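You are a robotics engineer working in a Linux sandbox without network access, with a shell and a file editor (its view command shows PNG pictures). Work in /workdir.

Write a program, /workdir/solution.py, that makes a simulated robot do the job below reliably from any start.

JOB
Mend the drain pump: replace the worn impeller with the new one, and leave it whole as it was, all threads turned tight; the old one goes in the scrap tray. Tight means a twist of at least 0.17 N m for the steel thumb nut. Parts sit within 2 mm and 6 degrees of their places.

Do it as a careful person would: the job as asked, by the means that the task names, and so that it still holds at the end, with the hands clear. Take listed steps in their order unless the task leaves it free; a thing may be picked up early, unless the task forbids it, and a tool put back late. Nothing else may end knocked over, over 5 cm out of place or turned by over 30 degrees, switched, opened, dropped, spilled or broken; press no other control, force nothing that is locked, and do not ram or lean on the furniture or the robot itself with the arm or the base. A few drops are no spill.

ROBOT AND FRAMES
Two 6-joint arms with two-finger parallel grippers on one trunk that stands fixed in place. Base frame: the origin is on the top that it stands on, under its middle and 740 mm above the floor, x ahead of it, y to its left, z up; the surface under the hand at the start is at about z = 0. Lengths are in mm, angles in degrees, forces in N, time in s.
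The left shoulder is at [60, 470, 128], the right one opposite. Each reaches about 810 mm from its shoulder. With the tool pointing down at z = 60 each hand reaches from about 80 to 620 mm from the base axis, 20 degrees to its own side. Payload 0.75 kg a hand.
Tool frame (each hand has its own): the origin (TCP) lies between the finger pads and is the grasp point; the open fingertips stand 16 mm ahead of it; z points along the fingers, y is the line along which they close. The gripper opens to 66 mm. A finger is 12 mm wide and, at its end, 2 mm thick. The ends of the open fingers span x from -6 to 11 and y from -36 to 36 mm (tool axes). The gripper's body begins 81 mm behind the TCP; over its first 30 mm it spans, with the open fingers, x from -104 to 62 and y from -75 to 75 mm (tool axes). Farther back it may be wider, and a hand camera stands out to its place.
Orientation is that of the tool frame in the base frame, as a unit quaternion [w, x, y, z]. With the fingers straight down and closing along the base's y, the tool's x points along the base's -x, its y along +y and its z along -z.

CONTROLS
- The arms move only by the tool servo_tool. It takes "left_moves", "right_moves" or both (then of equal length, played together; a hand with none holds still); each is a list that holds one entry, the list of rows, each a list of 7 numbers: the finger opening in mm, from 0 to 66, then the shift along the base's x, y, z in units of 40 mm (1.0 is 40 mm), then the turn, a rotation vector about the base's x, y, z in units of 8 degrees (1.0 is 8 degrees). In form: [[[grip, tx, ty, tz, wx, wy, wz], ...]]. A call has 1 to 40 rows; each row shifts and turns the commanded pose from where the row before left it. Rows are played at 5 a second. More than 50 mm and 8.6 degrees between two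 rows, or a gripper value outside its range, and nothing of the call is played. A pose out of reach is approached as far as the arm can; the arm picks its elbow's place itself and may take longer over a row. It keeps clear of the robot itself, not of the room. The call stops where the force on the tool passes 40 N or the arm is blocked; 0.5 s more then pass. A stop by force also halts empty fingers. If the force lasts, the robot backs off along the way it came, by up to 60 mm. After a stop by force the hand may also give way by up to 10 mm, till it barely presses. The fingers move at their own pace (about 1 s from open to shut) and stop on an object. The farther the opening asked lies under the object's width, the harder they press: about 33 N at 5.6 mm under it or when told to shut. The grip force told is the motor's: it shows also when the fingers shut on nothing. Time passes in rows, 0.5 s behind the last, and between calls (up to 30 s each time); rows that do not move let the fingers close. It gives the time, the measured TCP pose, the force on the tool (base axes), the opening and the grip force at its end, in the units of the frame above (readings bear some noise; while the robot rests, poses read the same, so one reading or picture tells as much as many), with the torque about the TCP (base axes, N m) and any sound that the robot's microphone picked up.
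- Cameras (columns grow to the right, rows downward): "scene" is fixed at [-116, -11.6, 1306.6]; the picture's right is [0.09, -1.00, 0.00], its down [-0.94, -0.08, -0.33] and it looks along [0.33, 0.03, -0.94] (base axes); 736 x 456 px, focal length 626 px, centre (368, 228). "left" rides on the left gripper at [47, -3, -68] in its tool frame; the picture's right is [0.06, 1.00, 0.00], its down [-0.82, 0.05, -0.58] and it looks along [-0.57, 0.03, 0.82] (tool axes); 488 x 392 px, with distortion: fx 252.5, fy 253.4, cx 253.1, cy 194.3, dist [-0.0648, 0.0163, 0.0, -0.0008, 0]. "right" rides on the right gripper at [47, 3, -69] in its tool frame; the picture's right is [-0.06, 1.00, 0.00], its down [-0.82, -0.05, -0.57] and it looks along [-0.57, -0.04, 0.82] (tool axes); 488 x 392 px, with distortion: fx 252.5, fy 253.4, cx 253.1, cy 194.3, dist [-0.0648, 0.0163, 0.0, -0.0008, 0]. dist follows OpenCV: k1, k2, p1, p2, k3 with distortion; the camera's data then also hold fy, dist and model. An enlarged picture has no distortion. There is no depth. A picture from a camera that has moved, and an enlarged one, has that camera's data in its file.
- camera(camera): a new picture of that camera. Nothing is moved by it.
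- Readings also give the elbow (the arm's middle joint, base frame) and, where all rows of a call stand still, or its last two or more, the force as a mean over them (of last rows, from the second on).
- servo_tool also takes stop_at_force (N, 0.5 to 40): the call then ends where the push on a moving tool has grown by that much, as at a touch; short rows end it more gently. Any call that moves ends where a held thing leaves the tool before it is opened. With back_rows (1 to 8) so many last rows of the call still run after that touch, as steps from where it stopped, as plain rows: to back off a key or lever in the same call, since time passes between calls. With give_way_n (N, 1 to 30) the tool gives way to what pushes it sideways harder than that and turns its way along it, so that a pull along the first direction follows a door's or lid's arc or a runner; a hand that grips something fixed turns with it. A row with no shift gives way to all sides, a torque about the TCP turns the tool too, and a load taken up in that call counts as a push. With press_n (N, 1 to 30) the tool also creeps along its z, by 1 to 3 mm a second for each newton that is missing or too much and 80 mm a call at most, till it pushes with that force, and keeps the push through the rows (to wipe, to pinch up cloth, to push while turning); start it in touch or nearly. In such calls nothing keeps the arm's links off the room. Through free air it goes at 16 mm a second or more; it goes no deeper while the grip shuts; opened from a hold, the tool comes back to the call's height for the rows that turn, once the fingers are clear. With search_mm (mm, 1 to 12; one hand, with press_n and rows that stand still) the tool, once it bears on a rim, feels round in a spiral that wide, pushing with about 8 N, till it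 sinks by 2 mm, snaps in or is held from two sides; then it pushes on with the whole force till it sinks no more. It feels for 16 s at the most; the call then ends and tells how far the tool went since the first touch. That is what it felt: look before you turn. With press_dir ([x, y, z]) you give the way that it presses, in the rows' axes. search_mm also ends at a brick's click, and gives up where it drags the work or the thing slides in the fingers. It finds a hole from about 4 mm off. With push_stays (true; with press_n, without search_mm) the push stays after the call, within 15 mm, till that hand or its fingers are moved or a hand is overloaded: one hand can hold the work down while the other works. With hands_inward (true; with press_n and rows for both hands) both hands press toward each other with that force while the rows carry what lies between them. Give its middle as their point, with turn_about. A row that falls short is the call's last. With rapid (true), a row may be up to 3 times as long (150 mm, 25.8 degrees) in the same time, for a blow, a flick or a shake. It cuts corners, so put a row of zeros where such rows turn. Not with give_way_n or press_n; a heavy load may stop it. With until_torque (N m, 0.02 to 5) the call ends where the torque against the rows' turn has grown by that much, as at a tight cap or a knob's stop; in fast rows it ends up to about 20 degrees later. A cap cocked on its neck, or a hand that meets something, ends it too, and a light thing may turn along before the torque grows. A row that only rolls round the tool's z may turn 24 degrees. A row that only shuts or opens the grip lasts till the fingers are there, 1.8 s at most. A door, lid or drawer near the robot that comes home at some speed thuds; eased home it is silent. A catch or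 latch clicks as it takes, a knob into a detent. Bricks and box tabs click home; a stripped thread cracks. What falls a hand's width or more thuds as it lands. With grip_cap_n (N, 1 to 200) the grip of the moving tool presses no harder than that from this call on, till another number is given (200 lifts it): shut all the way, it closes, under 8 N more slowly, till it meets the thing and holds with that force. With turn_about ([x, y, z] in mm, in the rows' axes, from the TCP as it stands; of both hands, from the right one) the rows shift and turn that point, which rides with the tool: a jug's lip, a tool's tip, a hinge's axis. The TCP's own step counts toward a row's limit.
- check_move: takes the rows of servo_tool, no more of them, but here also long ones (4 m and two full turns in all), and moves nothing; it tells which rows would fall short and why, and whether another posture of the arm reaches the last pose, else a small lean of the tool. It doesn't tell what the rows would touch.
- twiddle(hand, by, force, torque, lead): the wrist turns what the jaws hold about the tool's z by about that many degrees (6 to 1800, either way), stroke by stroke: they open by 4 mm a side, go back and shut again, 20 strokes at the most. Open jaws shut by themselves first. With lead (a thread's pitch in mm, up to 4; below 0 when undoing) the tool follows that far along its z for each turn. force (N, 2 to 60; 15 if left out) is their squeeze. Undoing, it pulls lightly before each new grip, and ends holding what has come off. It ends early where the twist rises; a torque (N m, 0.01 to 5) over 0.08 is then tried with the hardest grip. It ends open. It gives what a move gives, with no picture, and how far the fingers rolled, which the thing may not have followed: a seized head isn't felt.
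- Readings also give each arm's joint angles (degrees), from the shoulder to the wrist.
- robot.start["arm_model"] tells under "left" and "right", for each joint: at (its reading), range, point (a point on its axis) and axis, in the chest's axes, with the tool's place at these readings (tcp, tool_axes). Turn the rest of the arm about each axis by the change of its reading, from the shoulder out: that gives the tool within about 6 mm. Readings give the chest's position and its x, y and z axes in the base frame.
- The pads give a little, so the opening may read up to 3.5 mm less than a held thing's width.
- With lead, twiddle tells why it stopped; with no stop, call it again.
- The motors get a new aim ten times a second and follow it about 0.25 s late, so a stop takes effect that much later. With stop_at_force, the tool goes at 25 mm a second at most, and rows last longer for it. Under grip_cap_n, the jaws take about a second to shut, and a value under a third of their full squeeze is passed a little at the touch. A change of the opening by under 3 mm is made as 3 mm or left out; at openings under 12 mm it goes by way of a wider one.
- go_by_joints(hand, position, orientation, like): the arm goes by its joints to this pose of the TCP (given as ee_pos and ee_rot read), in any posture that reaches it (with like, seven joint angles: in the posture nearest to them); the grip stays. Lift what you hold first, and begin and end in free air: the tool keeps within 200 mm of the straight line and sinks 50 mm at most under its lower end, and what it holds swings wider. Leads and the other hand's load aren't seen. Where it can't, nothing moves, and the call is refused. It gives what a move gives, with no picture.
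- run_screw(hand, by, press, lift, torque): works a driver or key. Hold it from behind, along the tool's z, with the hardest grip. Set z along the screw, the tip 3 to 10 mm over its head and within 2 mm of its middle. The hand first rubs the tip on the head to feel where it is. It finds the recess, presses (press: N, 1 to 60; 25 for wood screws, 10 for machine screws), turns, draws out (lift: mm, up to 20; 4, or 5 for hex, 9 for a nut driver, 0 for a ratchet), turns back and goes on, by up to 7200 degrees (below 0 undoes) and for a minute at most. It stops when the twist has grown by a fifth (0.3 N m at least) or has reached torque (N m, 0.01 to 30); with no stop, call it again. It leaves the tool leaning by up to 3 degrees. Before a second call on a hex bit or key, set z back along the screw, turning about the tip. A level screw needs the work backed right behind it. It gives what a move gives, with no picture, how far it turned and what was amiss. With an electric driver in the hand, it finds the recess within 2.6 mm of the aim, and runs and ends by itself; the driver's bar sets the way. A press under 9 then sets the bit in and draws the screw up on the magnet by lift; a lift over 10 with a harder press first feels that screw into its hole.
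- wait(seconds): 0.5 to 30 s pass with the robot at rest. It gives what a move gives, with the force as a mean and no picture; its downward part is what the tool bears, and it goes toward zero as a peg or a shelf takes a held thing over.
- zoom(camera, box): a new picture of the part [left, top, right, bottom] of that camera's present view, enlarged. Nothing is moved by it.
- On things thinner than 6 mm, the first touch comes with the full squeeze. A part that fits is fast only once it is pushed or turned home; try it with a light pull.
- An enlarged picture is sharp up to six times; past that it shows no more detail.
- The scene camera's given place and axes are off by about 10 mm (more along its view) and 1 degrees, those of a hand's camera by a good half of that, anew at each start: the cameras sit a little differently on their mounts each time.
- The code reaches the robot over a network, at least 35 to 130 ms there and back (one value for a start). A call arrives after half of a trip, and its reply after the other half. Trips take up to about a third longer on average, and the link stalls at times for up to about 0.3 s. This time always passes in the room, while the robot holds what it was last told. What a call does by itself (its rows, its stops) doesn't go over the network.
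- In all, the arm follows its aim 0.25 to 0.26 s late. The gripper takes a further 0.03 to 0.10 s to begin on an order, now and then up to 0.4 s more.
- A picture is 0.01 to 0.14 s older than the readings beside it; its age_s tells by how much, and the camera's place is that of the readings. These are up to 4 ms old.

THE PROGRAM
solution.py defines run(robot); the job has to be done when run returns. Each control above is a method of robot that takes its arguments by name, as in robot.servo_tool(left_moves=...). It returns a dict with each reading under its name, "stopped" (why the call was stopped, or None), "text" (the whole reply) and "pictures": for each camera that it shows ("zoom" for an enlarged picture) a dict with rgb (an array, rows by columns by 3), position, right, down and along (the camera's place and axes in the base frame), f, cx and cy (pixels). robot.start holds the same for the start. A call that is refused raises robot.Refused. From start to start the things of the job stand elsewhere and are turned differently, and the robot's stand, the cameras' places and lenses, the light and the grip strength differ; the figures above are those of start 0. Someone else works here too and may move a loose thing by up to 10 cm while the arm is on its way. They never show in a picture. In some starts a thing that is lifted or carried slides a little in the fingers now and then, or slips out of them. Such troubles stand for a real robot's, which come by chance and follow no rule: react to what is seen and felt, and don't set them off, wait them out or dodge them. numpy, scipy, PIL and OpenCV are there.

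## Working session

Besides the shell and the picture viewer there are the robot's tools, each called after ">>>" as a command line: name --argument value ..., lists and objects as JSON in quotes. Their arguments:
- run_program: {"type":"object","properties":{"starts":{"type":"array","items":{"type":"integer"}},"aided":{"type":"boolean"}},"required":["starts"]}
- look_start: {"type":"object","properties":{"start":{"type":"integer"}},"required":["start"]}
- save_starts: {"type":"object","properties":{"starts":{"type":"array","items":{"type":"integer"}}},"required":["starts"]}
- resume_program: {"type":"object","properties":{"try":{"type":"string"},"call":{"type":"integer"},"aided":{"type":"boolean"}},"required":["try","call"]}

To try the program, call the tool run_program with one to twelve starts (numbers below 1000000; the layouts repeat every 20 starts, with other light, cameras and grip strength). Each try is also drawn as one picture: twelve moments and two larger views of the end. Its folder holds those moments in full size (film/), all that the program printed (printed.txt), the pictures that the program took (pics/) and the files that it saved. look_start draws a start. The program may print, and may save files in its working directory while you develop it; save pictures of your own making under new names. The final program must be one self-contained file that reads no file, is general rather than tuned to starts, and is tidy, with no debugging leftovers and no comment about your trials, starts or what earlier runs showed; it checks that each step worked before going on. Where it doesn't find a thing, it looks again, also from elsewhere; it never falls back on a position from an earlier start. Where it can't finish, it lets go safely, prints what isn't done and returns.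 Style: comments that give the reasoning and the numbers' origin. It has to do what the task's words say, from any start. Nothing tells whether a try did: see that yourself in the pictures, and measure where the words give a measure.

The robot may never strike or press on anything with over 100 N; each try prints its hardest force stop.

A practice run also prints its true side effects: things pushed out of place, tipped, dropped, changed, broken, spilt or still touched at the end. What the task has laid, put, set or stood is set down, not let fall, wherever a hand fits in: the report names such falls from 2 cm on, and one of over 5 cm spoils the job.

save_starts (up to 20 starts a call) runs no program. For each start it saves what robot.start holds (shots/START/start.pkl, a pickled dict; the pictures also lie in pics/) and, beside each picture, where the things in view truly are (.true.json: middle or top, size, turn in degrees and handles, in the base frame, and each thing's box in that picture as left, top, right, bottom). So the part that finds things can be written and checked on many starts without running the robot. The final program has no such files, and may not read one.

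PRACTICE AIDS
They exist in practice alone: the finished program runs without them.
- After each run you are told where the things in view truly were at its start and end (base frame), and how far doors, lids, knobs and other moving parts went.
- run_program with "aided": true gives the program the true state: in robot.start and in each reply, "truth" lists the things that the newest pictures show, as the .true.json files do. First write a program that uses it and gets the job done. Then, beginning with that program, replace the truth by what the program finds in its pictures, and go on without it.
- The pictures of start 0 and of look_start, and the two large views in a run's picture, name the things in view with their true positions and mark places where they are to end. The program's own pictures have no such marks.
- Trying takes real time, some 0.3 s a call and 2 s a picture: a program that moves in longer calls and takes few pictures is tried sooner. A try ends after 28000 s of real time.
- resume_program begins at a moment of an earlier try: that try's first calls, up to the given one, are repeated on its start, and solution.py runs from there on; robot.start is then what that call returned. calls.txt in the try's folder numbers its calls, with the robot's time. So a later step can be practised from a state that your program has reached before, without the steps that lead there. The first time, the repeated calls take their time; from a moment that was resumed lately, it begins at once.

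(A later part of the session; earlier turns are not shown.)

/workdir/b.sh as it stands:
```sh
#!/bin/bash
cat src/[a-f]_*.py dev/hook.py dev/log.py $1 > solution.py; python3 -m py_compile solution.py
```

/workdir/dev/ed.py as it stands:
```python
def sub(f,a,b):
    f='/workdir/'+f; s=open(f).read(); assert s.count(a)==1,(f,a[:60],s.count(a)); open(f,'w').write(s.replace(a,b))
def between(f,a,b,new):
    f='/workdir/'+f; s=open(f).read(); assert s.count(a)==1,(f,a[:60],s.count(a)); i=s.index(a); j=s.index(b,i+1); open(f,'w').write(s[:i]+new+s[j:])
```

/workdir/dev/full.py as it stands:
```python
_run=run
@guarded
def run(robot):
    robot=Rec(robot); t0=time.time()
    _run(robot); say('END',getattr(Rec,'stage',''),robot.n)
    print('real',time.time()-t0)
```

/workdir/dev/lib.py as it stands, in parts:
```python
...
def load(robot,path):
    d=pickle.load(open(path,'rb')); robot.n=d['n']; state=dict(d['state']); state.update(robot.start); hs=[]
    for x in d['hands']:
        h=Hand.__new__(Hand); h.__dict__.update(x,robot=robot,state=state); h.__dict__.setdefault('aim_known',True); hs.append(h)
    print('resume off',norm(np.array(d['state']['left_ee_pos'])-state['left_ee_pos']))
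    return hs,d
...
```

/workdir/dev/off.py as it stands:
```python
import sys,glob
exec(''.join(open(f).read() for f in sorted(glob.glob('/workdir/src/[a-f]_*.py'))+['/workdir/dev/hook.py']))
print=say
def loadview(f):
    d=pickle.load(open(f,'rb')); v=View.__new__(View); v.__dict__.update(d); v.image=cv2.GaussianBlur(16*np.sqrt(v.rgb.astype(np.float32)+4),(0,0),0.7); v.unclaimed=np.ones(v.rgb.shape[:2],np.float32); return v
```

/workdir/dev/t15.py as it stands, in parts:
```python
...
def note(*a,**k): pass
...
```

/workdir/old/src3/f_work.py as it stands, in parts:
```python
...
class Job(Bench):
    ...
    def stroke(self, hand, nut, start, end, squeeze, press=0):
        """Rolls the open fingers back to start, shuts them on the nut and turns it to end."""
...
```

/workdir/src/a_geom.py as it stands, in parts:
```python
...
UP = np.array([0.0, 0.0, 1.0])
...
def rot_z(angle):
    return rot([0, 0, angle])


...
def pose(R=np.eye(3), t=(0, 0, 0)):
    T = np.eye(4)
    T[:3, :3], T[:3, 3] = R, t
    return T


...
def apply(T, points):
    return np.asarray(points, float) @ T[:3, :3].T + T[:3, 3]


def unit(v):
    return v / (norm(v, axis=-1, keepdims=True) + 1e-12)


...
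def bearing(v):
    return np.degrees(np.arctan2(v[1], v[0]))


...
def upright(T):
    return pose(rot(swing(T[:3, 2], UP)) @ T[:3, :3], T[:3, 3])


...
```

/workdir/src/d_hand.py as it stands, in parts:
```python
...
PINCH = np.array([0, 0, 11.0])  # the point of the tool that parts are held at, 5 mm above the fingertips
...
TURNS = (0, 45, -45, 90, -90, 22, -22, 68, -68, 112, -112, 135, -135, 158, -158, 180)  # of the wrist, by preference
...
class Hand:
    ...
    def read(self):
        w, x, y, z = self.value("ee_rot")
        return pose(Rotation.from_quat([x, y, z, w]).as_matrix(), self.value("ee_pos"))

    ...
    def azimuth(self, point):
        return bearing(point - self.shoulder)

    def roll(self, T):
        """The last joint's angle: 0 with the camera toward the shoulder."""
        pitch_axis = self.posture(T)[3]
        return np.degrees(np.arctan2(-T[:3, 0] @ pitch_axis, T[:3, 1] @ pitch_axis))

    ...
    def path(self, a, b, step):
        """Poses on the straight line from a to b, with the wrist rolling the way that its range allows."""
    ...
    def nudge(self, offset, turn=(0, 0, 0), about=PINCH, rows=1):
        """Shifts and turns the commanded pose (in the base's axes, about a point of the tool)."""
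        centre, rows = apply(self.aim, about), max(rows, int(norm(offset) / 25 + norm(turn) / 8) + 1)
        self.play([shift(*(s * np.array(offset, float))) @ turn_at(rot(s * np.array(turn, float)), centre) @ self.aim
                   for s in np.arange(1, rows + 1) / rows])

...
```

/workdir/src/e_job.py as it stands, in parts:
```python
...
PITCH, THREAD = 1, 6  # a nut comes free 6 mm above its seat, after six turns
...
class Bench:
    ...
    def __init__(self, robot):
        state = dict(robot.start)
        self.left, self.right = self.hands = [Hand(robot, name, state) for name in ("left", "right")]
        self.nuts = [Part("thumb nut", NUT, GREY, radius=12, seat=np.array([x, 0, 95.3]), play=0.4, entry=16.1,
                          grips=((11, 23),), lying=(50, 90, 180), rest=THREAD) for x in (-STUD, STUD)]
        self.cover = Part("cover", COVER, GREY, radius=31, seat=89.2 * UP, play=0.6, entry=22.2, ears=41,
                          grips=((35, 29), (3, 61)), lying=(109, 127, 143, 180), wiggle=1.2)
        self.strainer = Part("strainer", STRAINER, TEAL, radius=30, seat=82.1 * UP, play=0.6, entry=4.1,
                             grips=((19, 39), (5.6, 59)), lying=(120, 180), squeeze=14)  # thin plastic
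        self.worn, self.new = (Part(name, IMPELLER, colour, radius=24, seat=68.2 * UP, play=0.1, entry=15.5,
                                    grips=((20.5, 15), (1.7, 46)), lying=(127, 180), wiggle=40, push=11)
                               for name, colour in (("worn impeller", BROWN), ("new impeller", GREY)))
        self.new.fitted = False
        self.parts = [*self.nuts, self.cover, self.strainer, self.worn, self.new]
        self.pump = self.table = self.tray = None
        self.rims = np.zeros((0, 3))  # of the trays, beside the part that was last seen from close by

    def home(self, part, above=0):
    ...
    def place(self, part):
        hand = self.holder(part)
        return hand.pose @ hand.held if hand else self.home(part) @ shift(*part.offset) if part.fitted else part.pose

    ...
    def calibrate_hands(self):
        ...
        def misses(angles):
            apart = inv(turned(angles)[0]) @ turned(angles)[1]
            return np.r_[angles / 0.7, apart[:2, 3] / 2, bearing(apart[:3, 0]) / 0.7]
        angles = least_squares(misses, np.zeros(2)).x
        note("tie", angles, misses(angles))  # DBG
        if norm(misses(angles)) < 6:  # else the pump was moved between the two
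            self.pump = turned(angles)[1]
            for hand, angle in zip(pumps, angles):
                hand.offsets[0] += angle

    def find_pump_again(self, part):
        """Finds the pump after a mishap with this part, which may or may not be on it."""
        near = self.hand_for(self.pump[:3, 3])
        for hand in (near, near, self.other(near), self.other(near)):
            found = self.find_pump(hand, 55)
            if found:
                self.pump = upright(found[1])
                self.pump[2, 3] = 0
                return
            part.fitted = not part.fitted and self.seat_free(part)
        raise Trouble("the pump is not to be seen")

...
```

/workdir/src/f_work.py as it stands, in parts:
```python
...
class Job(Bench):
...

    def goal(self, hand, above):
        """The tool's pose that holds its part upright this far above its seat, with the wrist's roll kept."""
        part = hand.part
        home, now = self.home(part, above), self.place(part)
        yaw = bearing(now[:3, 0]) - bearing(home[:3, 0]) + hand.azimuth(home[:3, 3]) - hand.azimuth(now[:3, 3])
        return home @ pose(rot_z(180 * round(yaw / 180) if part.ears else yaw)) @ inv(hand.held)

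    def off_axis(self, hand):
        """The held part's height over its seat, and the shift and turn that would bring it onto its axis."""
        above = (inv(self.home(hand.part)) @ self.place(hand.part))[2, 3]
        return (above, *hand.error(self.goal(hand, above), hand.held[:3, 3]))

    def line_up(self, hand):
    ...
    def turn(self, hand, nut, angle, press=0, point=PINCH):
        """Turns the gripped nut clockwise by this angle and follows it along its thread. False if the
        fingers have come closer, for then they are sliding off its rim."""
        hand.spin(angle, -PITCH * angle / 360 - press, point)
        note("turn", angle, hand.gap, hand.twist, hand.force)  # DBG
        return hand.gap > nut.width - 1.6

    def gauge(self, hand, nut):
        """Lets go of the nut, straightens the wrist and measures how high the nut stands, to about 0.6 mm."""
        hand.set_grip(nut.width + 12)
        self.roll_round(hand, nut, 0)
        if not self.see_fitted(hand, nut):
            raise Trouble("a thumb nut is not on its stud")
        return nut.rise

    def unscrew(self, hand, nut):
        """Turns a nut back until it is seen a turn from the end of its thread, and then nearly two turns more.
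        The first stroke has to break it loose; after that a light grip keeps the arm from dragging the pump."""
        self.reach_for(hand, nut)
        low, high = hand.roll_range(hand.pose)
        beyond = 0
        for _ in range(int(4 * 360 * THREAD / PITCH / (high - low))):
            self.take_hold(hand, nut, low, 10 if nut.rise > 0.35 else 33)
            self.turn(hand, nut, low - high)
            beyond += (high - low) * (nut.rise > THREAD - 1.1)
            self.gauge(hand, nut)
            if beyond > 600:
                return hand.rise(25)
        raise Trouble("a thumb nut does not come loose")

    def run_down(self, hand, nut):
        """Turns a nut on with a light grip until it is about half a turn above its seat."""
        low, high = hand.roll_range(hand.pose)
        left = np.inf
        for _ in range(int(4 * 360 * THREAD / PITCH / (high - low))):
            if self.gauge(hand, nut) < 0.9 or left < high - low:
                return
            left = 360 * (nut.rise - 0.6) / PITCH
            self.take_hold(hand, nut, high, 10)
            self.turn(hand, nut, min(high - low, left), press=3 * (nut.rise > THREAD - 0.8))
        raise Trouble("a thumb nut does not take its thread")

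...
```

```bash
cd /workdir && cat dev/show.sh; grep -n "stage\|STAGE" runs/044_start44/log.txt | head -20; cat dev/hook.py | head -70; cat dev/log.py
```

```text
#!/bin/bash
awk -v a=$2 -v b=$3 '{n=$1+0; if ($1 ~ /^[0-9]+$/) cur=n; if (cur>=a && cur<=b) print}' runs/$1/log.txt | grep -v "TRUE \|CKPT\| tray \| pump 0\|Looking\|servo_tool\]\| plan \| found " | sed 's/  */ /g; s/thumb nut //' | cut -c1-${4:-120}
23:=== STAGE 0 find_spare new impeller 42 71
31:=== STAGE 1 set_aside thumb nut 49 84
88:=== STAGE 2 set_aside thumb nut 142 218
144:=== STAGE 3 set_aside cover 232 345
161:=== STAGE 4 set_aside strainer 249 364
180:=== STAGE 5 scrap worn impeller 272 389
200:=== STAGE 6 put_on new impeller 296 426
235:=== STAGE 7 put_on strainer 354 512
253:=== STAGE 8 put_on cover 384 541
292:=== STAGE 9 screw_on thumb nut 433 624
379:=== STAGE 10 screw_on thumb nut 566 787
491:=== STAGE 11 scrap worn impeller 742 988


# ======== dev hooks
import os, pickle, time, copyreg
np.set_printoptions(precision=2, suppress=True, linewidth=200)
import builtins
say=builtins.print
_LOG=[]
def print(*a):
    if isinstance(a[0],str) and a[0].startswith(('Giving','Not done','The pump is m','While st')): say(*a)
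    if not _LOG: _LOG.append(open('log.txt','w',buffering=1))
    say(*a,file=_LOG[0])
class Rec:
    me=None
    def __init__(s, robot): s.r=robot; s.start=robot.start; s.Refused=robot.Refused; s.n=0; s.clock=0; s.truth=robot.start.get('truth'); Rec.me=s
    def watch(s):
        old=s.__dict__.setdefault('old',{})
        for t in s.truth:
            if 'centre' in t and t['name'].endswith(('tray','leaflet','motor')):
                x=np.r_[t['centre'],t.get('yaw',0),t.get('tilt',0)]; o=old.setdefault(t['name'],x)
                if norm(o[:3]-x[:3])>4 or abs(o[4]-x[4])>2 or abs(wrap(o[3]-x[3]))>4: print(s.n,'TRUTH',t['name'],o,'->',x); old[t['name']]=x
    def loose(s):
        print(s.n,'TRUE',' | '.join('%s %s %d %d'%(t['name'].replace('steel thumb ','').replace(' impeller','').replace('pump ','').replace('lint ',''),' '.join('%d'%c for c in t['centre']),t.get('yaw',0),t.get('tilt',-1)) for t in s.truth or [] if 'centre' in t and not t['name'].endswith(('tray','leaflet','motor'))))
    def __getattr__(s, k):
        def f(**kw):
            r=getattr(s.r,k)(**kw); s.n+=1; s.clock=r.get('clock',s.clock)
            if r.get('truth'): s.truth=r['truth']; s.watch()
            e=[l for l in extra(r) if 'as much as was asked' not in l and not l.startswith('stops so far')] if not r.get('pictures') else []
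            if e: print('   [%d %s]'%(s.n,k),' | '.join(e)[:260])
            return r
        return f
VIEWS=[]
def keep(view,tag,**kw):
    d={k:v for k,v in view.__dict__.items() if k not in('image','unclaimed')}; d.update(kw,tag=tag); VIEWS.append(d)
def overlay(view,items,name=None,sc=2):
    im=cv2.resize(view.rgb,None,fx=sc,fy=sc,interpolation=cv2.INTER_CUBIC)
    for k,(solids,T) in enumerate(items):
        _,px,_=match(view,solids,T,[o for j,o in enumerate(items) if j!=k],spacing=3)
        for u in np.round((px+.5)*sc-.5).astype(int): im[u[1],u[0]]=[(255,0,255),(255,255,0),(255,0,0),(0,255,255)][k%4]
    if name: cv2.imwrite(name+'.jpg',im[...,::-1],[cv2.IMWRITE_JPEG_QUALITY,93])
    return im
def note(tag,*a,view=None,items=()):
    n=Rec.me.n if Rec.me else 0
    if tag in('plan','seek','spot') and Rec.me: Rec.me.loose()
    print(n,'%.0f'%Rec.me.clock if Rec.me else '',tag,*[round(float(x),2) if isinstance(x,(float,np.floating)) else x for x in a])
    if view is not None and Rec.me:
        os.makedirs('v',exist_ok=True)
        while os.path.exists('v/%04d_%s.pkl'%(n,tag)): tag+='x'
        overlay(view,items,'v/%04d_%s'%(n,tag),1)
        d={k:v for k,v in view.__dict__.items() if k not in('image','unclaimed')}; d.update(tag=tag,poses=[T for _,T in items]); pickle.dump(d,open('v/%04d_%s.pkl'%(n,tag),'wb'))
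def true_thing(robot,name): return [t for t in robot.truth or [] if t['name']==name and 'centre' in t]
def tt(robot,name): return [(t['centre'],t['yaw'],t['tilt']) for t in true_thing(robot,name)]
def show(h,t=''):
    T=h.pose; print('  ',t,'n',h.robot.n,'p',T[:3,3],'lean',swing(-UP,T[:3,2])[:2],'F',h.value('ft_force'),'T',h.value('ft_torque'),'gap',h.gap,h.value('gripper_force'),'roll %.1f'%h.roll(h.read))
def extra(r): return [l for l in r['text'].split('\n') if not l.startswith(('left_','right_','chest','clock','head pan','left j','right j'))]
SOLIDS=('IMPELLER','STRAINER','COVER','NUT')
def mkview(d):
    v=View.__new__(View); v.__dict__.update(d); v.image=cv2.GaussianBlur(16*np.sqrt(v.rgb.astype(np.float32)+4),(0,0),0.7); v.unclaimed=np.ones(v.rgb.shape[:2],np.float32); return v
def save_job(job,name):
    ix=lambda p: None if p is None else job.parts.index(p)
    d=dict(n=Rec.me.n,state={k:v for k,v in job.left.state.items() if k!='pictures'},
        hands=[dict({k:v for k,v in h.__dict__.items() if k not in('robot','state')},part=ix(h.part)) for h in job.hands],
        parts=[{k:v for k,v in p.__dict__.items() if k in('fitted','pose','offset','spot','misses')}|{'hand':p.hand and p.hand.name} for p in job.parts],
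        job={k:v for k,v in job.__dict__.items() if k not in('robot','left','right','hands','parts','nuts','cover','strainer','worn','new','table')},table=job.table and job.table.__dict__)
    pickle.dump(d,open('ck_%s.pkl'%name,'wb')); print('CKPT',name,Rec.me.n)
def load_job(robot,path,start=8):
    d=pickle.load(open(path,'rb')); now=robot.start; robot.start=pickle.load(open('/workdir/shots/%d/start.pkl'%(start%20),'rb'))
    job=Job(robot); robot.start=now; robot.n=d['n']; st=job.left.state; st.update(d['state']); st.update(now)
    for h,x in zip(job.hands,d['hands']):
        h.__dict__.update(x); h.part=None if x.get('part') is None else job.parts[x['part']]
def rel(job,h,tag):
    T=inv(job.home(h.part))@h.pose@h.held
    print('  ',h.robot.n,tag,T[:3,3],'tilt',swing(UP,T[:3,2])[:2],'yaw %.1f'%bearing(T[:3,0]),'F',h.value('ft_force'),'t',h.state['clock']); return T[2,3]
_spin=Hand.spin
def spin(s,angle,*a,**k):
    p0,j0=s.pose,s.value('joint angles'); lead0=(s.aim-s.read)[:3,3]; _spin(s,angle,*a,**k)
    d=apply(s.pose,PINCH)-apply(p0,PINCH)
    if norm(d[:2])>4.5: print(Rec.me.n,'WALK',s.name,round(angle),d,'spare %.0f %.0f'%(s.spare_reach(s.aim),s.spare_reach(s.read)),j0,s.value('joint angles'),'lead',lead0,(s.aim-s.read)[:3,3],'rot',rotvec(s.aim[:3,:3]@s.read[:3,:3].T),s.force)
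Hand.spin=spin
```

```bash
cd /workdir && cat > /tmp/e1.py <<'EOF'
exec(open('/workdir/dev/ed.py').read())
between('src/f_work.py','    def goal(self, hand, above):','    def off_axis(self',
'''    def goal(self, hand, above):
        """The tool's pose that holds its part upright this far above its seat. A round part leaves the wrist's roll
        as it is; the cover goes on as it came off, unless that takes the wrist far round, for it fits both ways."""
        part = hand.part
        home, now = self.home(part, above), self.place(part)
        if part.ears:
            ways = [home @ pose(rot_z(yaw)) @ inv(hand.held) for yaw in (0, 180)]
            return ways[int(abs(hand.roll(ways[0])) > 123)]  # half way between two of the TURNS
        yaw = bearing(now[:3, 0]) - bearing(home[:3, 0]) + hand.azimuth(home[:3, 3]) - hand.azimuth(now[:3, 3])
        return home @ pose(rot_z(yaw)) @ inv(hand.held)

''')
sub('src/f_work.py','''    def gauge(self, hand, nut):''','''    def stroke(self, hand, nut, angle, press=0):
        """A long turn of the gripped nut. Each can walk the pump 1.5 mm over the mat, mostly toward the shoulder.
        So while the thread holds the nut, the hand draws it toward where it first stood, with a lead of 6 mm
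        (4 N) at the most; as much again is put down to the hands' errors."""
        back = (apply(self.stand, nut.seat) - apply(self.pump, nut.seat)) * [1, 1, 0]
        lead = unit(back) * np.clip(0.6 * (norm(back) - 6), 0, 6)
        draws = lead.any() and nut.rise < THREAD - 1.5
        note("stroke", angle, nut.rise, back[:2], norm(lead) * draws)  # DBG
        if draws:
            hand.nudge(lead)
        self.turn(hand, nut, angle, press)
        if draws:
            hand.nudge(-lead)

    def gauge(self, hand, nut):''')
sub('src/f_work.py','''            self.turn(hand, nut, low - high)
''','''            self.stroke(hand, nut, low - high)
''')
sub('src/f_work.py','''            self.turn(hand, nut, min(high - low, left), press''','''            self.stroke(hand, nut, min(high - low, left), press''')
sub('src/e_job.py','''        self.pump = self.table = self.tray = None
''','''        self.pump = self.table = self.tray = None
        self.stand = None  # where the pump is to stay
''')
sub('src/e_job.py','''                hand.offsets[0] += angle
''','''                hand.offsets[0] += angle
        self.stand = self.pump
''')
sub('src/e_job.py','''                self.pump = upright(found[1])
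                self.pump[2, 3] = 0
''','''                before, self.pump = self.pump, upright(found[1])
                self.pump[2, 3] = 0
                if norm((self.pump - before)[:2, 3]) > 30:  # no stroke moves it so far: someone wants it there
                    self.stand = self.pump
''')
EOF
python3 /tmp/e1.py && grep -n "def rise" -B2 -A4 src/e_job.py; grep -n "^THREAD\|^PITCH\|^TIGHT" src/*
./b.sh dev/full.py
```

```text
38-
39-    @property
40:    def rise(self):
41-        return self.offset[2]
42-
43-    @property
44-    def seated(self):
src/e_job.py:3:PITCH, THREAD = 1, 6  # a nut comes free 6 mm above its seat, after six turns
src/e_job.py:4:TIGHT = 0.28  # the 0.17 N m that are asked, and a margin for a reading that is good to 0.05
```

>>> run_program --starts '[44,47,204,207,208,55]' --aided true

```text
start 44: the program ran to its end; ended at 1033 s after 791 calls; force stops 0; side effects: none; picture: runs/047_start44/film.png
truly, at the start (base frame, mm): pump motor middle [338.0, -33.0, 56.0], turned -42.0 degrees; new impeller middle [345.0, 230.0, 18.0], turned -70.0 degrees; lint strainer middle [336.0, -35.0, 95.0], turned -42.0 degrees; pump cover middle [336.0, -35.0, 113.0], turned -42.0 degrees; steel thumb nut middle [291.0, 5.0, 103.0], turned -42.0 degrees; steel thumb nut middle [381.0, -75.0, 103.0], turned -42.0 degrees; scrap tray top [373.0, -282.0, 4.0], turned -75.0 degrees; scrap tray middle [373.0, -282.0, 18.0], turned -75.0 degrees; pump parts tray middle [315.0, 283.0, 8.0], turned -70.0 degrees; pump leaflet middle [612.0, -52.0, 133.0], turned -89.0 degrees
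truly, at the end (base frame, mm): pump motor middle [325.0, -46.0, 56.0], turned -43.0 degrees; lint strainer middle [323.0, -49.0, 95.0], turned -43.0 degrees; pump cover middle [323.0, -49.0, 113.0], turned -43.0 degrees; steel thumb nut middle [278.0, -8.0, 103.0], turned 51.0 degrees; steel thumb nut middle [366.0, -89.0, 103.0], turned 76.0 degrees; worn impeller middle [373.0, -283.0, 18.0], turned -67.0 degrees; scrap tray top [373.0, -282.0, 4.0], turned -75.0 degrees; scrap tray middle [373.0, -282.0, 18.0], turned -75.0 degrees; pump parts tray middle [315.0, 283.0, 8.0], turned -70.0 degrees
MISHAP 549 right hand is stopped: stopped in row 7 (right hand): held thing left tool; com
The pump is mended.
END (11, 'scrap', 'worn impeller') 791

start 47: the program ran to its end; ended at 906 s after 680 calls; force stops 0; side effects: none; picture: runs/047_start47/film.png
truly, at the start (base frame, mm): pump motor middle [379.0, -63.0, 56.0], turned -45.0 degrees; new impeller middle [348.0, 277.0, 18.0], turned -98.0 degrees; lint strainer middle [376.0, -65.0, 95.0], turned -45.0 degrees; pump cover middle [376.0, -65.0, 113.0], turned -45.0 degrees; steel thumb nut middle [334.0, -23.0, 103.0], turned -45.0 degrees; steel thumb nut middle [419.0, -107.0, 103.0], turned -45.0 degrees; scrap tray top [417.0, -267.0, 4.0], turned -100.0 degrees; scrap tray middle [417.0, -267.0, 18.0], turned -100.0 degrees; pump leaflet middle [627.0, 4.0, 133.0], turned -90.0 degrees; pump parts tray middle [346.0, 337.0, 8.0], turned -98.0 degrees
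truly, at the end (base frame, mm): pump motor middle [374.0, -77.0, 56.0], turned -49.0 degrees; new impeller middle [371.0, -79.0, 82.0], turned -164.0 degrees; lint strainer middle [371.0, -80.0, 95.0], turned -51.0 degrees; pump cover middle [371.0, -81.0, 113.0], turned -49.0 degrees; steel thumb nut middle [332.0, -34.0, 103.0], turned 20.0 degrees; steel thumb nut middle [410.0, -125.0, 103.0], turned 62.0 degrees; worn impeller middle [414.0, -262.0, 18.0], turned -68.0 degrees; scrap tray top [417.0, -267.0, 4.0], turned -100.0 degrees; pump parts tray middle [346.0, 337.0, 8.0], turned -98.0 degrees; scrap tray middle [417.0, -267.0, 18.0], turned -100.0 degrees
The pump is mended.
END (11, 'scrap', 'worn impeller') 680

start 204: the program ran to its end; ended at 1008 s after 729 calls; force stops 0; side effects: none; picture: runs/047_start204/film.png
truly, at the start (base frame, mm): pump motor middle [338.0, -33.0, 56.0], turned -42.0 degrees; new impeller middle [345.0, 230.0, 18.0], turned -70.0 degrees; lint strainer middle [336.0, -35.0, 95.0], turned -42.0 degrees; pump cover middle [336.0, -35.0, 113.0], turned -42.0 degrees; steel thumb nut middle [291.0, 5.0, 103.0], turned -42.0 degrees; steel thumb nut middle [381.0, -75.0, 103.0], turned -42.0 degrees; scrap tray top [373.0, -282.0, 4.0], turned -75.0 degrees; scrap tray middle [373.0, -282.0, 18.0], turned -75.0 degrees; pump parts tray middle [315.0, 283.0, 8.0], turned -70.0 degrees; pump leaflet middle [612.0, -52.0, 133.0], turned -89.0 degrees
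truly, at the end (base frame, mm): pump motor middle [326.0, -44.0, 56.0], turned -43.0 degrees; lint strainer middle [324.0, -46.0, 95.0], turned -42.0 degrees; pump cover middle [324.0, -47.0, 113.0], turned -44.0 degrees; steel thumb nut middle [280.0, -5.0, 103.0], turned 50.0 degrees; steel thumb nut middle [368.0, -87.0, 103.0], turned 74.0 degrees; worn impeller middle [370.0, -282.0, 18.0], turned -69.0 degrees; scrap tray top [373.0, -282.0, 4.0], turned -75.0 degrees; scrap tray middle [373.0, -282.0, 18.0], turned -75.0 degrees; pump parts tray middle [315.0, 283.0, 8.0], turned -70.0 degrees
MISHAP 375 new impeller has left fingers  put_on>insert>ease_in>wiggle>play
The pump is mended.
END (11, 'scrap', 'worn impeller') 729

start 207: the program ran to its end; ended at 936 s after 729 calls; force stops 0; side effects: none; picture: runs/047_start207/film.png
truly, at the start (base frame, mm): pump motor middle [379.0, -63.0, 56.0], turned -45.0 degrees; new impeller middle [348.0, 277.0, 18.0], turned -98.0 degrees; lint strainer middle [376.0, -65.0, 95.0], turned -45.0 degrees; pump cover middle [376.0, -65.0, 113.0], turned -45.0 degrees; steel thumb nut middle [334.0, -23.0, 103.0], turned -45.0 degrees; steel thumb nut middle [419.0, -107.0, 103.0], turned -45.0 degrees; scrap tray top [417.0, -267.0, 4.0], turned -100.0 degrees; scrap tray middle [417.0, -267.0, 18.0], turned -100.0 degrees; pump leaflet middle [627.0, 4.0, 133.0], turned -90.0 degrees; pump parts tray middle [346.0, 337.0, 8.0], turned -98.0 degrees
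truly, at the end (base frame, mm): pump motor middle [364.0, -74.0, 56.0], turned -48.0 degrees; new impeller middle [361.0, -76.0, 82.0], turned -169.0 degrees; lint strainer middle [361.0, -76.0, 95.0], turned -51.0 degrees; pump cover middle [361.0, -77.0, 113.0], turned -48.0 degrees; steel thumb nut middle [321.0, -31.0, 103.0], turned 30.0 degrees; steel thumb nut middle [401.0, -120.0, 103.0], turned -8.0 degrees; worn impeller middle [412.0, -267.0, 18.0], turned -65.0 degrees; scrap tray top [417.0, -267.0, 4.0], turned -100.0 degrees; pump parts tray middle [346.0, 337.0, 8.0], turned -98.0 degrees; scrap tray middle [417.0, -267.0, 18.0], turned -100.0 degrees
The pump is mended.
END (11, 'scrap', 'worn impeller') 729

start 208: the program ran to its end; ended at 827 s after 600 calls; force stops 0; side effects: none; picture: runs/047_start208/film.png
truly, at the start (base frame, mm): pump motor middle [249.0, 21.0, 56.0], turned -123.0 degrees; new impeller middle [339.0, 292.0, 18.0], turned -80.0 degrees; lint strainer middle [246.0, 23.0, 95.0], turned -123.0 degrees; pump cover middle [246.0, 23.0, 113.0], turned -123.0 degrees; steel thumb nut middle [278.0, 73.0, 103.0], turned -123.0 degrees; steel thumb nut middle [214.0, -28.0, 103.0], turned -123.0 degrees; scrap tray top [308.0, -229.0, 4.0], turned -67.0 degrees; scrap tray middle [308.0, -229.0, 18.0], turned -67.0 degrees; pump leaflet middle [540.0, -78.0, 133.0], turned -100.0 degrees; pump parts tray middle [320.0, 349.0, 8.0], turned -80.0 degrees
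truly, at the end (base frame, mm): pump motor middle [247.0, 22.0, 56.0], turned -123.0 degrees; new impeller middle [244.0, 24.0, 82.0], turned -122.0 degrees; lint strainer middle [244.0, 24.0, 95.0], turned -125.0 degrees; pump cover middle [243.0, 24.0, 113.0], turned -122.0 degrees; steel thumb nut middle [276.0, 75.0, 103.0], turned -14.0 degrees; steel thumb nut middle [212.0, -26.0, 103.0], turned -79.0 degrees; worn impeller middle [308.0, -230.0, 18.0], turned -97.0 degrees; scrap tray top [308.0, -229.0, 4.0], turned -67.0 degrees; pump parts tray middle [320.0, 349.0, 8.0], turned -80.0 degrees; scrap tray middle [308.0, -229.0, 18.0], turned -67.0 degrees
The pump is mended.
END (11, 'scrap', 'worn impeller') 600

start 55: the program ran to its end; ended at 1076 s after 813 calls; force stops 1, the hardest at 40 N; side effects: none; picture: runs/047_start55/film.png
truly, at the start (base frame, mm): pump motor middle [402.0, -40.0, 56.0], turned -118.0 degrees; new impeller middle [308.0, 298.0, 18.0], turned -98.0 degrees; lint strainer middle [399.0, -38.0, 95.0], turned -118.0 degrees; pump cover middle [399.0, -38.0, 113.0], turned -118.0 degrees; steel thumb nut middle [427.0, 15.0, 103.0], turned -118.0 degrees; steel thumb nut middle [371.0, -91.0, 103.0], turned -118.0 degrees; scrap tray top [367.0, -261.0, 4.0], turned -59.0 degrees; scrap tray middle [367.0, -261.0, 18.0], turned -59.0 degrees; pump leaflet middle [608.0, 30.0, 133.0], turned -89.0 degrees; pump parts tray middle [307.0, 359.0, 8.0], turned -98.0 degrees
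truly, at the end (base frame, mm): pump motor middle [404.0, -37.0, 56.0], turned -119.0 degrees; new impeller middle [401.0, -35.0, 82.0], turned -165.0 degrees; lint strainer middle [401.0, -35.0, 95.0], turned -63.0 degrees; pump cover middle [401.0, -35.0, 113.0], turned 60.0 degrees; steel thumb nut middle [430.0, 17.0, 103.0], turned -31.0 degrees; steel thumb nut middle [372.0, -88.0, 103.0], turned -11.0 degrees; worn impeller middle [363.0, -263.0, 18.0], turned -132.0 degrees; scrap tray top [367.0, -261.0, 4.0], turned -59.0 degrees; pump parts tray middle [307.0, 359.0, 8.0], turned -98.0 degrees; scrap tray middle [367.0, -261.0, 18.0], turned -59.0 degrees
MISHAP 415 cover is not where it was  put_on>fetch>take>reach_for>see
MISHAP 440 right hand is stopped: stopped in row 2 (right hand): force on tool passed its 
The pump is mended.
END (11, 'scrap', 'worn impeller') 813
```

```bash
cd /workdir; grep -n "STAGE" runs/047_start55/log.txt; dev/show.sh 047_start55 395 475 170
```

```text
23:=== STAGE 0 find_spare new impeller 42 74
31:=== STAGE 1 set_aside thumb nut 49 87
102:=== STAGE 2 set_aside thumb nut 168 241
161:=== STAGE 3 set_aside cover 258 370
178:=== STAGE 4 set_aside strainer 277 392
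196:=== STAGE 5 scrap worn impeller 299 418
216:=== STAGE 6 put_on new impeller 328 455
248:=== STAGE 7 put_on strainer 378 530
266:=== STAGE 8 put_on cover 407 559
326:=== STAGE 9 screw_on thumb nut 485 700
448:=== STAGE 10 screw_on thumb nut 694 927
518:=== STAGE 11 scrap worn impeller 807 1069
401 553 lined 11 2.44 [0.98 2.16 0. ] [-0.62 0.39 0.06] [-2.9 -3.3 -0.6]
402 554 ease 0.66 [-0.01 1.77] [2.9 5.3 4.1] 7 -2.07 0
403 556 ease 0.13 [0.24 1.84] [1.1 0.6 6.7] 4.66 2.06 1
407 559 fitted strainer 0.95 [ 0.02 0.51 -0.49] 0.22
=== STAGE 8 put_on cover 407 559
407 559 grasp right 0.0 0 29 -114.6 4.0
409 565 loose cover 0.92 [ 523.08 -290.44 0.92] [ 0.05 -0.51 -0.26] 0.25
414 571 trim 4 [-1.96 7.94 1.02] [0.8 0.05 1.06]
415 571 loose cover 0.27 [ 523.02 -294.94 1.2 ] [-0.06 -4.5 0.29] 0.11
MISHAP 415 the cover is not where it was do>put_on>fetch>take>reach_for>see
430 596 fitted cover 0.48 [0.45 0.56 0.8 ] 0.53
433 600 seek cover [ 537.33 -276.49 0. ] [ 536.8 -270.41 24.55] 0.12 0.43 370 [(0, 370), (0, 360), (30, 180), (10, 150), (30, 150)]
437 611 seek cover [ 536.8 -270.41 0.65] [ 536.6 -270.95 24.26] 0.12 0.2 730 [(0, 730), (0, 720), (0, 290), (25, 130), (25, -80)]
437 611 seek cover [ 536.8 -270.41 0.65] [ 536.6 -270.95 24.26] 0.12 0.2 730 [(0, 730), (0, 720), (0, 290), (25, 130), (25, -80)]
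437 611 grasp right 0.0 0 29 -45.51 4.0
439 624 loose cover 0.9 [ 536.84 -270.73 0.81] [0.24 0.22 0.45] 0.08
MISHAP 440 the right hand is stopped: stopped in row 2 (right hand): the force on the tool passed its limit at 40 N (the readings are from after the stop); the commanded 
456 651 fitted cover 0.4 [-0.09 0.41 7.05] 0.25
459 654 seek cover [ 533.14 -271.35 0. ] [ 535.39 -271.04 24.23] 0.03 0.25 418 [(0, 420), (0, 410), (20, 270), (20, 260), (20, 250)]
463 666 seek cover [ 535.39 -271.04 0.33] [ 535.35 -270.77 24.44] 0.17 0.41 836 [(0, 840), (0, 830), (15, 290), (135, 10)]
463 666 seek cover [ 535.39 -271.04 0.33] [ 535.35 -270.77 24.44] 0.17 0.41 836 [(0, 840), (0, 830), (15, 290), (135, 10)]
463 666 grasp right 0.0 0 29 -46.23 4.0
465 678 loose cover 0.84 [ 535.2 -271.15 0.44] [-0.15 -0.38 -0.1 ] 0.23
467 681 trim 1 [ 0.67 -0.75 -2.7 ] [ 0.26 -0.54 -0.21]
468 681 loose cover 0.83 [ 535.7 -271.2 0.99] [ 0.5 -0.05 0.54] 0.14
469 683 reached -0.6
470 684 gripped -0.3
472 686 held 0.93 [-0.41 -1.71 10.72] [-0.24 3.47 0. ]
475 689 held 0.9 [ 0.02 -0.02 11.03] [-0.21 3.51 0. ]
```

```bash
cd /workdir && dev/show.sh 047_start44 530 556 170; echo; dev/show.sh 047_start204 352 385 170
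```

```text
533 724 fitted 0.89 [-0.05 0.09 1.84] 0.28
535 729 stroke 330 1.84 [17.85 6.79] 6.0
537 TRUTH pump motor [323. -39. 56. -37. 0.] -> [322. -35. 56. -39. 0.]
537 733 turn 330 22.9 0.09 [-3.4 -3.6 0.1]
541 737 fitted 0.89 [ 0.17 -0.05 1.21] 0.21
545 742 trim 3 [-0.7 2. -2. ] [ 0.05 0.15 -0.8 ]
545 742 settled [-0.72 3.5 -5.76] [ 0.69 1.91 11.51]
547 744 stroke 221.33 1.21 [19.08 3.58] 6.0
MISHAP 549 the right hand is stopped: stopped in row 7 (right hand): the held thing left the tool; the commanded pose is now the measured one do>screw_on>run_down>stroke>
551 TRUTH pump motor [322. -35. 56. -39. 0.] -> [318. -41. 56. -45. 0.]

353 524 loose new impeller 0.85 [190.11 2.23 2.54] [-1.77 -0.35 1.68] 0.21
355 526 trim 1 [-0.88 -1.05 -2.7 ] [ 0.85 -0.37 0.18]
356 526 loose new impeller 0.85 [189.89 2.3 1.91] [-0.22 0.07 -0.63] 0.56
357 528 reached 0.2
358 529 gripped -0.1
360 531 held 0.95 [-2.15 -1.21 12.51] [-0.84 6.23 0. ]
363 534 held 0.93 [-0.35 -0.05 10.63] [-1.62 9.43 0. ]
368 538 lined 5 18.55 [0.39 0.41 0. ] [ 0. -0.1 -0.01] [2.4 5. 0.1]
369 543 ease 14.04 [ 1.1 -0.78] [2.6 3.7 0.8] 7 2.49 0
370 548 ease 5.32 [-0.27 -0.02] [3.1 4.6 0.2] 7 0.77 0
371 552 ease 1.04 [-0.63 -1.03] [3.1 4.2 1.9] 7 3.49 0
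372 557 ease 0.37 [-0.4 -1.14] [3.1 3. 4.3] 5.04 7.86 1
373 562 ease -0.44 [-0.6 -0.99] [ 1.5 -0.7 6.2] 4.37 11.42 0
374 566 ease -1.07 [1.68 3.64] [-3.3 -7.3 12.7] 4 14.79 1
MISHAP 375 the new impeller has left the fingers do>put_on>insert>ease_in>wiggle>play
376 TRUTH pump motor [328. -36. 56. -39. 0.] -> [330. -41. 56. -44. 0.]
```

```bash
cd /workdir && sed -n '407,416p;436,444p;463,470p' runs/047_start55/calls.txt | cut -c1-330; grep -n "^4[0-7][0-9] \|WALK\|\[44\|\[41" runs/047_start55/log.txt | sed -n 1,80p | grep "TRUE\|WALK\|astray\|\[4[0-9][0-9] " | cut -c1-330; ls runs/047_start55/v | awk '$0>="0405" && $0<"0472"' | grep jpg
```

```text
407 558.7 s zoom
408 565.2 s servo_tool
409 565.3 s zoom
410 567.6 s servo_tool
411 568.4 s servo_tool
412 569.1 s servo_tool
413 569.9 s servo_tool
414 570.7 s servo_tool
415 570.8 s zoom
416 572.8 s servo_tool
436 611.0 s servo_tool
437 611.1 s zoom
438 624.5 s servo_tool
439 624.7 s zoom
440 626.7 s servo_tool
441 627.7 s servo_tool
442 628.8 s servo_tool
443 632.2 s servo_tool
444 633.0 s go_by_joints
463 665.6 s zoom
464 678.4 s servo_tool
465 678.5 s zoom
466 680.2 s servo_tool
467 681.0 s servo_tool
468 681.1 s zoom
469 683.1 s servo_tool
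470 684.5 s servo_tool
68:109 WALK left -330 [-1.67  4.24  3.09] spare 2 2 [50.4, 46.6, 0.0, 38.9, 2.6, 87.2, -165.0] [50.4, 46.9, 0.0, 37.7, 2.3, 89.4, 164.2] lead [ 0.05 -2.32 21.65] [ 1.59 -6.17 19.55] rot [-2.77 -2.01  0.56] [-4.4  6.3 -2.1]
272:415 TRUE new 398 -33 82 -161 0 | strainer 398 -34 95 -59 0 | cover 545 -283 24 103 0 | nut 289 113 9 -7 0 | nut 273 -166 9 3 0 | worn 363 -263 18 -132 0
279:428 TRUE new 398 -33 82 -161 0 | strainer 398 -34 95 -59 0 | cover 537 -275 24 104 0 | nut 289 113 9 -7 0 | nut 273 -166 9 3 0 | worn 363 -263 18 -132 0
283:433 TRUE new 398 -33 82 -161 0 | strainer 398 -34 95 -59 0 | cover 537 -275 24 104 0 | nut 289 113 9 -7 0 | nut 273 -166 9 3 0 | worn 363 -263 18 -132 0
285:437 TRUE new 398 -33 82 -161 0 | strainer 398 -34 95 -59 0 | cover 537 -275 24 104 0 | nut 289 113 9 -7 0 | nut 273 -166 9 3 0 | worn 363 -263 18 -132 0
287:437 TRUE new 398 -33 82 -161 0 | strainer 398 -34 95 -59 0 | cover 537 -275 24 104 0 | nut 289 113 9 -7 0 | nut 273 -166 9 3 0 | worn 363 -263 18 -132 0
291:   [440 servo_tool] stopped in row 2 (right hand): the force on the tool passed its limit at 40 N (the readings are from after the stop); the commanded pose is now the measured one
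293:440 TRUE new 398 -33 82 -161 0 | strainer 398 -34 95 -59 0 | cover 538 -275 24 103 0 | nut 289 113 9 -7 0 | nut 273 -166 9 3 0 | worn 363 -263 18 -132 0
300:454 TRUE new 398 -33 82 -161 0 | strainer 398 -34 95 -59 0 | cover 536 -275 24 104 0 | nut 289 113 9 -7 0 | nut 273 -166 9 3 0 | worn 363 -263 18 -132 0
304:459 TRUE new 398 -33 82 -161 0 | strainer 398 -34 95 -59 0 | cover 536 -275 24 104 0 | nut 289 113 9 -7 0 | nut 273 -166 9 3 0 | worn 363 -263 18 -132 0
306:463 TRUE new 398 -33 82 -161 0 | strainer 398 -34 95 -59 0 | cover 536 -275 24 104 0 | nut 289 113 9 -7 0 | nut 273 -166 9 3 0 | worn 363 -263 18 -132 0
308:463 TRUE new 398 -33 82 -161 0 | strainer 398 -34 95 -59 0 | cover 536 -275 24 104 0 | nut 289 113 9 -7 0 | nut 273 -166 9 3 0 | worn 363 -263 18 -132 0
0407_fitted.jpg
0407_pump.jpg
0409_loose.jpg
0415_loose.jpg
0420_found.jpg
0428_tray.jpg
0428_trayx.jpg
0428_trayxx.jpg
0428_trayxxx.jpg
0430_fitted.jpg
0430_pump.jpg
0433_seek.jpg
0437_seek.jpg
0437_seekx.jpg
0439_loose.jpg
0446_found.jpg
0454_tray.jpg
0454_trayx.jpg
0454_trayxx.jpg
0454_trayxxx.jpg
0456_fitted.jpg
0456_pump.jpg
0459_seek.jpg
0463_seek.jpg
0463_seekx.jpg
0465_loose.jpg
0468_loose.jpg
```

```bash
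cd /workdir && python3 - <<'EOF'
import cv2,numpy as np
fs=['0409_loose','0415_loose','0439_loose','0465_loose','0468_loose']
ims=[cv2.resize(cv2.imread('runs/047_start55/v/%s.jpg'%f),(488,392)) for f in fs]
ims.append(cv2.resize(cv2.imread('runs/047_start55/map.png'),(488,392)))
cv2.imwrite('/tmp/m.png',np.vstack([np.hstack(ims[:3]),np.hstack(ims[3:])]))
EOF
grep -n "spot\|TRUE" runs/047_start55/log.txt | sed -n 1,14p | cut -c1-220; ls runs/047_start55/film
```

```text
20:42 TRUE new 308 298 18 -98 0 | strainer 399 -38 95 -118 0 | cover 399 -38 113 -118 0 | nut 427 15 103 -118 0 | nut 371 -91 103 -118 0
24:45 TRUE new 308 298 18 -98 0 | strainer 399 -38 95 -118 0 | cover 399 -38 113 -118 0 | nut 427 15 103 -118 0 | nut 371 -91 103 -118 0
26:49 TRUE new 308 298 18 -98 0 | strainer 399 -38 95 -118 0 | cover 399 -38 113 -118 0 | nut 427 15 103 -118 0 | nut 371 -91 103 -118 0
28:49 TRUE new 308 298 18 -98 0 | strainer 399 -38 95 -118 0 | cover 399 -38 113 -118 0 | nut 427 15 103 -118 0 | nut 371 -91 103 -118 0
95:161 TRUE new 308 298 18 -98 0 | strainer 397 -32 95 -114 0 | cover 397 -32 113 -114 0 | nut 424 20 149 7 2 | nut 373 -87 103 -114 0
96:161 233 spot [288. 112.   0.] 0 25 4.45 0.37 left True
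154:251 TRUE new 308 298 18 -98 0 | strainer 397 -32 95 -114 0 | cover 397 -32 113 -114 0 | nut 289 113 9 -7 0 | nut 373 -86 139 -2 0
155:251 362 spot [ 272. -160.    0.] 0 25 0.87 -0.03 right True
171:270 TRUE new 308 298 18 -98 0 | strainer 397 -32 95 -114 0 | cover 398 -32 147 -114 2 | nut 289 113 9 -7 0 | nut 273 -166 9 3 0
172:270 382 spot [ 528. -288.    0.] 0 25 0.87 -112.63 right True
189:292 TRUE new 308 298 18 -98 0 | strainer 396 -33 125 -114 2 | cover 523 -294 24 102 0 | nut 289 113 9 -7 0 | nut 273 -166 9 3 0 | worn 397 -32 82 -114 0
190:292 410 spot [ 176. -144.    0.] 0 25 6.95 0.51 right True
223:337 TRUE new 303 301 35 -98 1 | strainer 178 -148 13 -96 0 | cover 523 -294 24 102 0 | nut 289 113 9 -7 0 | nut 273 -166 9 3 0 | worn 363 -263 18 -132 0
224:337 466 spot [208.  -0.   0.] 0 25 0.07 0.05 right True
00_0s.png
01_48s.png
02_93s.png
03_128s.png
04_181s.png
05_250s.png
06_388s.png
07_535s.png
08_704s.png
09_823s.png
10_962s.png
11_1076s.png
```

View /tmp/m.png

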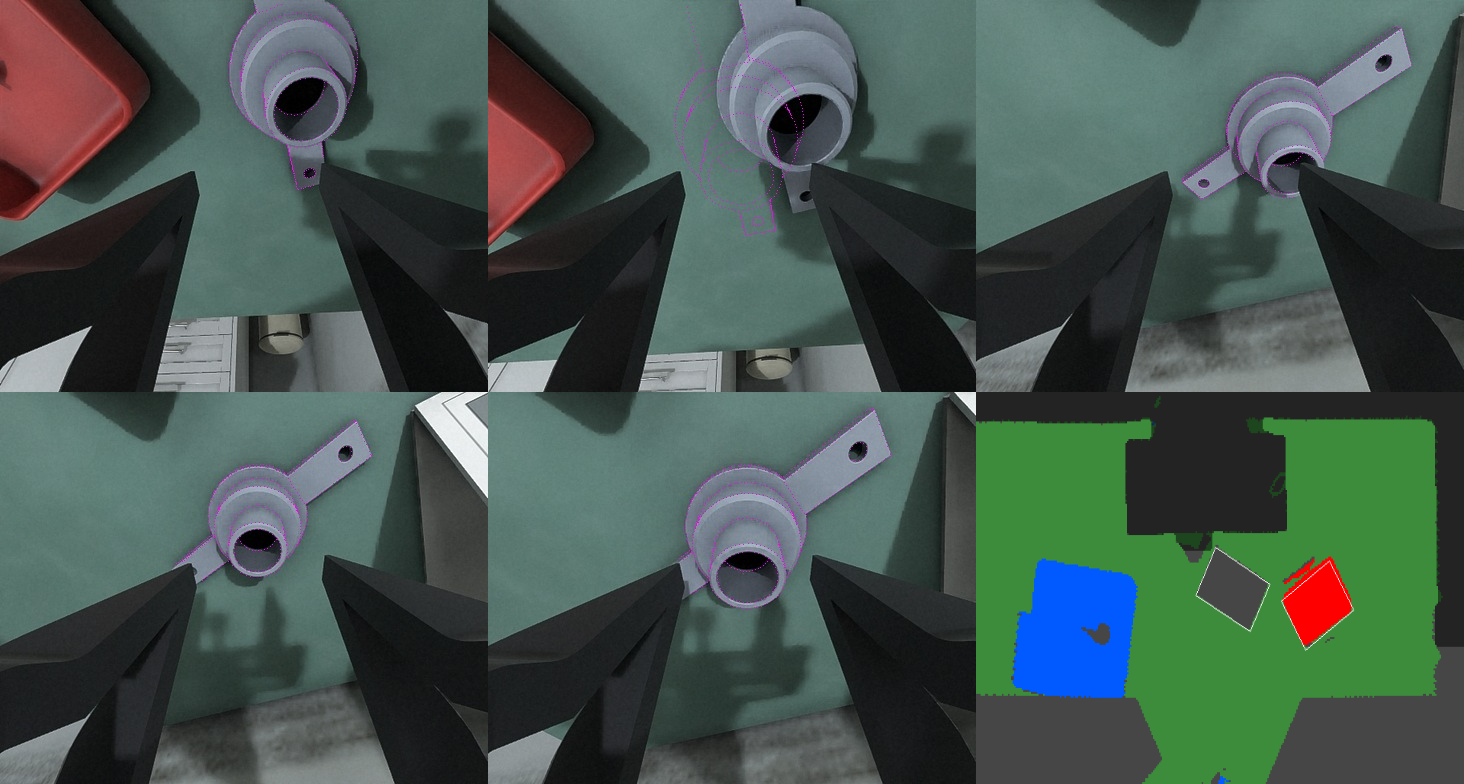

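```bash
cd /workdir && cat > dev/t19.py <<'EOF'
exec(open('/workdir/dev/off.py').read())
# sideways offset of the part from the tool's axis at the looks before a grasp
out=[]
for d in sorted(sum((glob.glob('/workdir/runs/'+p) for p in sys.argv[1].split(',')),[])):
    if not os.path.exists(d+'/ck_0.pkl'): continue
    ck=pickle.load(open(d+'/ck_0.pkl','rb'))
    L=open(d+'/log.txt').read().split('\n')
    for i,l in enumerate(L):
        w=l.split()
        if len(w)>3 and w[2]=='grasp':
            h=[x for x in ck['hands'] if x['name']==w[3]][0]
            for l2 in L[i+1:i+6]:
                w2=l2.split()
                if len(w2)>3 and w2[2]=='loose':
                    f=d+'/v/%04d_loose.pkl'%int(w2[0])
                    if not os.path.exists(f): break
                    v=pickle.load(open(f,'rb')); T=v['pose']@inv(h['mount']); nm=w2[3]
                    pin=dict(cover=35,thumb=11,strainer=19,new=20.5,worn=20.5)[nm]
                    e=apply(inv(T),apply(v['poses'][0],pin*UP))-PINCH
                    out.append((abs(e[1]),d[-12:],w2[0],nm,e.round(1),round(norm((T[:3,3]-h['shoulder'])[:2]))))
                    break
out.sort(key=lambda o:-o[0]); print(len(out))
for o in out[:18]: print(*o[1:])
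E=np.array([o[4] for o in out]); print(np.percentile(np.abs(E[:,:2]),[50,80,90,97],axis=0), np.percentile(E[:,2],[3,10,50,90]))
EOF
python3 dev/t19.py '042_*,044_*,047_*'
```

```text
133
/047_start55 439 cover [-8.  27.5 45. ] 487
/047_start55 409 cover [24.  19.  34.5] 473
/042_start55 413 cover [-2.  14.2 67.8] 362
/042_start55 604 thumb [-9.1 10.4 61.2] 457
044_start115 720 thumb [-18.8  -8.8  75. ] 380
/042_start47 438 thumb [ 1.3 -8.6 73.6] 336
044_start115 498 new [ 1.1  7.5 65.6] 492
047_start207 568 thumb [ 0.3 -6.7 71.8] 323
047_start207 396 cover [-5.7 -5.9 66.4] 502
/044_start57 363 strainer [-0.3  5.8 71. ] 315
/042_start47 402 cover [-5.4 -5.4 65.1] 518
047_start207 369 strainer [-0.9 -5.3 71.5] 297
/044_start57 386 cover [-4.   4.9 66.8] 472
044_start115 530 strainer [ 1.3  4.6 77.9] 345
047_start207 425 thumb [ 0.5 -4.6 68.9] 345
/047_start47 355 strainer [ 1.5 -4.5 74.6] 271
/042_start55 351 new [-2.6  4.3 71.4] 504
047_start207 334 new [ 5.4 -4.2 68.8] 497
[[1.9  2.  ]
 [3.8  3.6 ]
 [5.36 4.6 ]
 [9.27 8.86]] [61.18 65.3  70.5  73.98]
```

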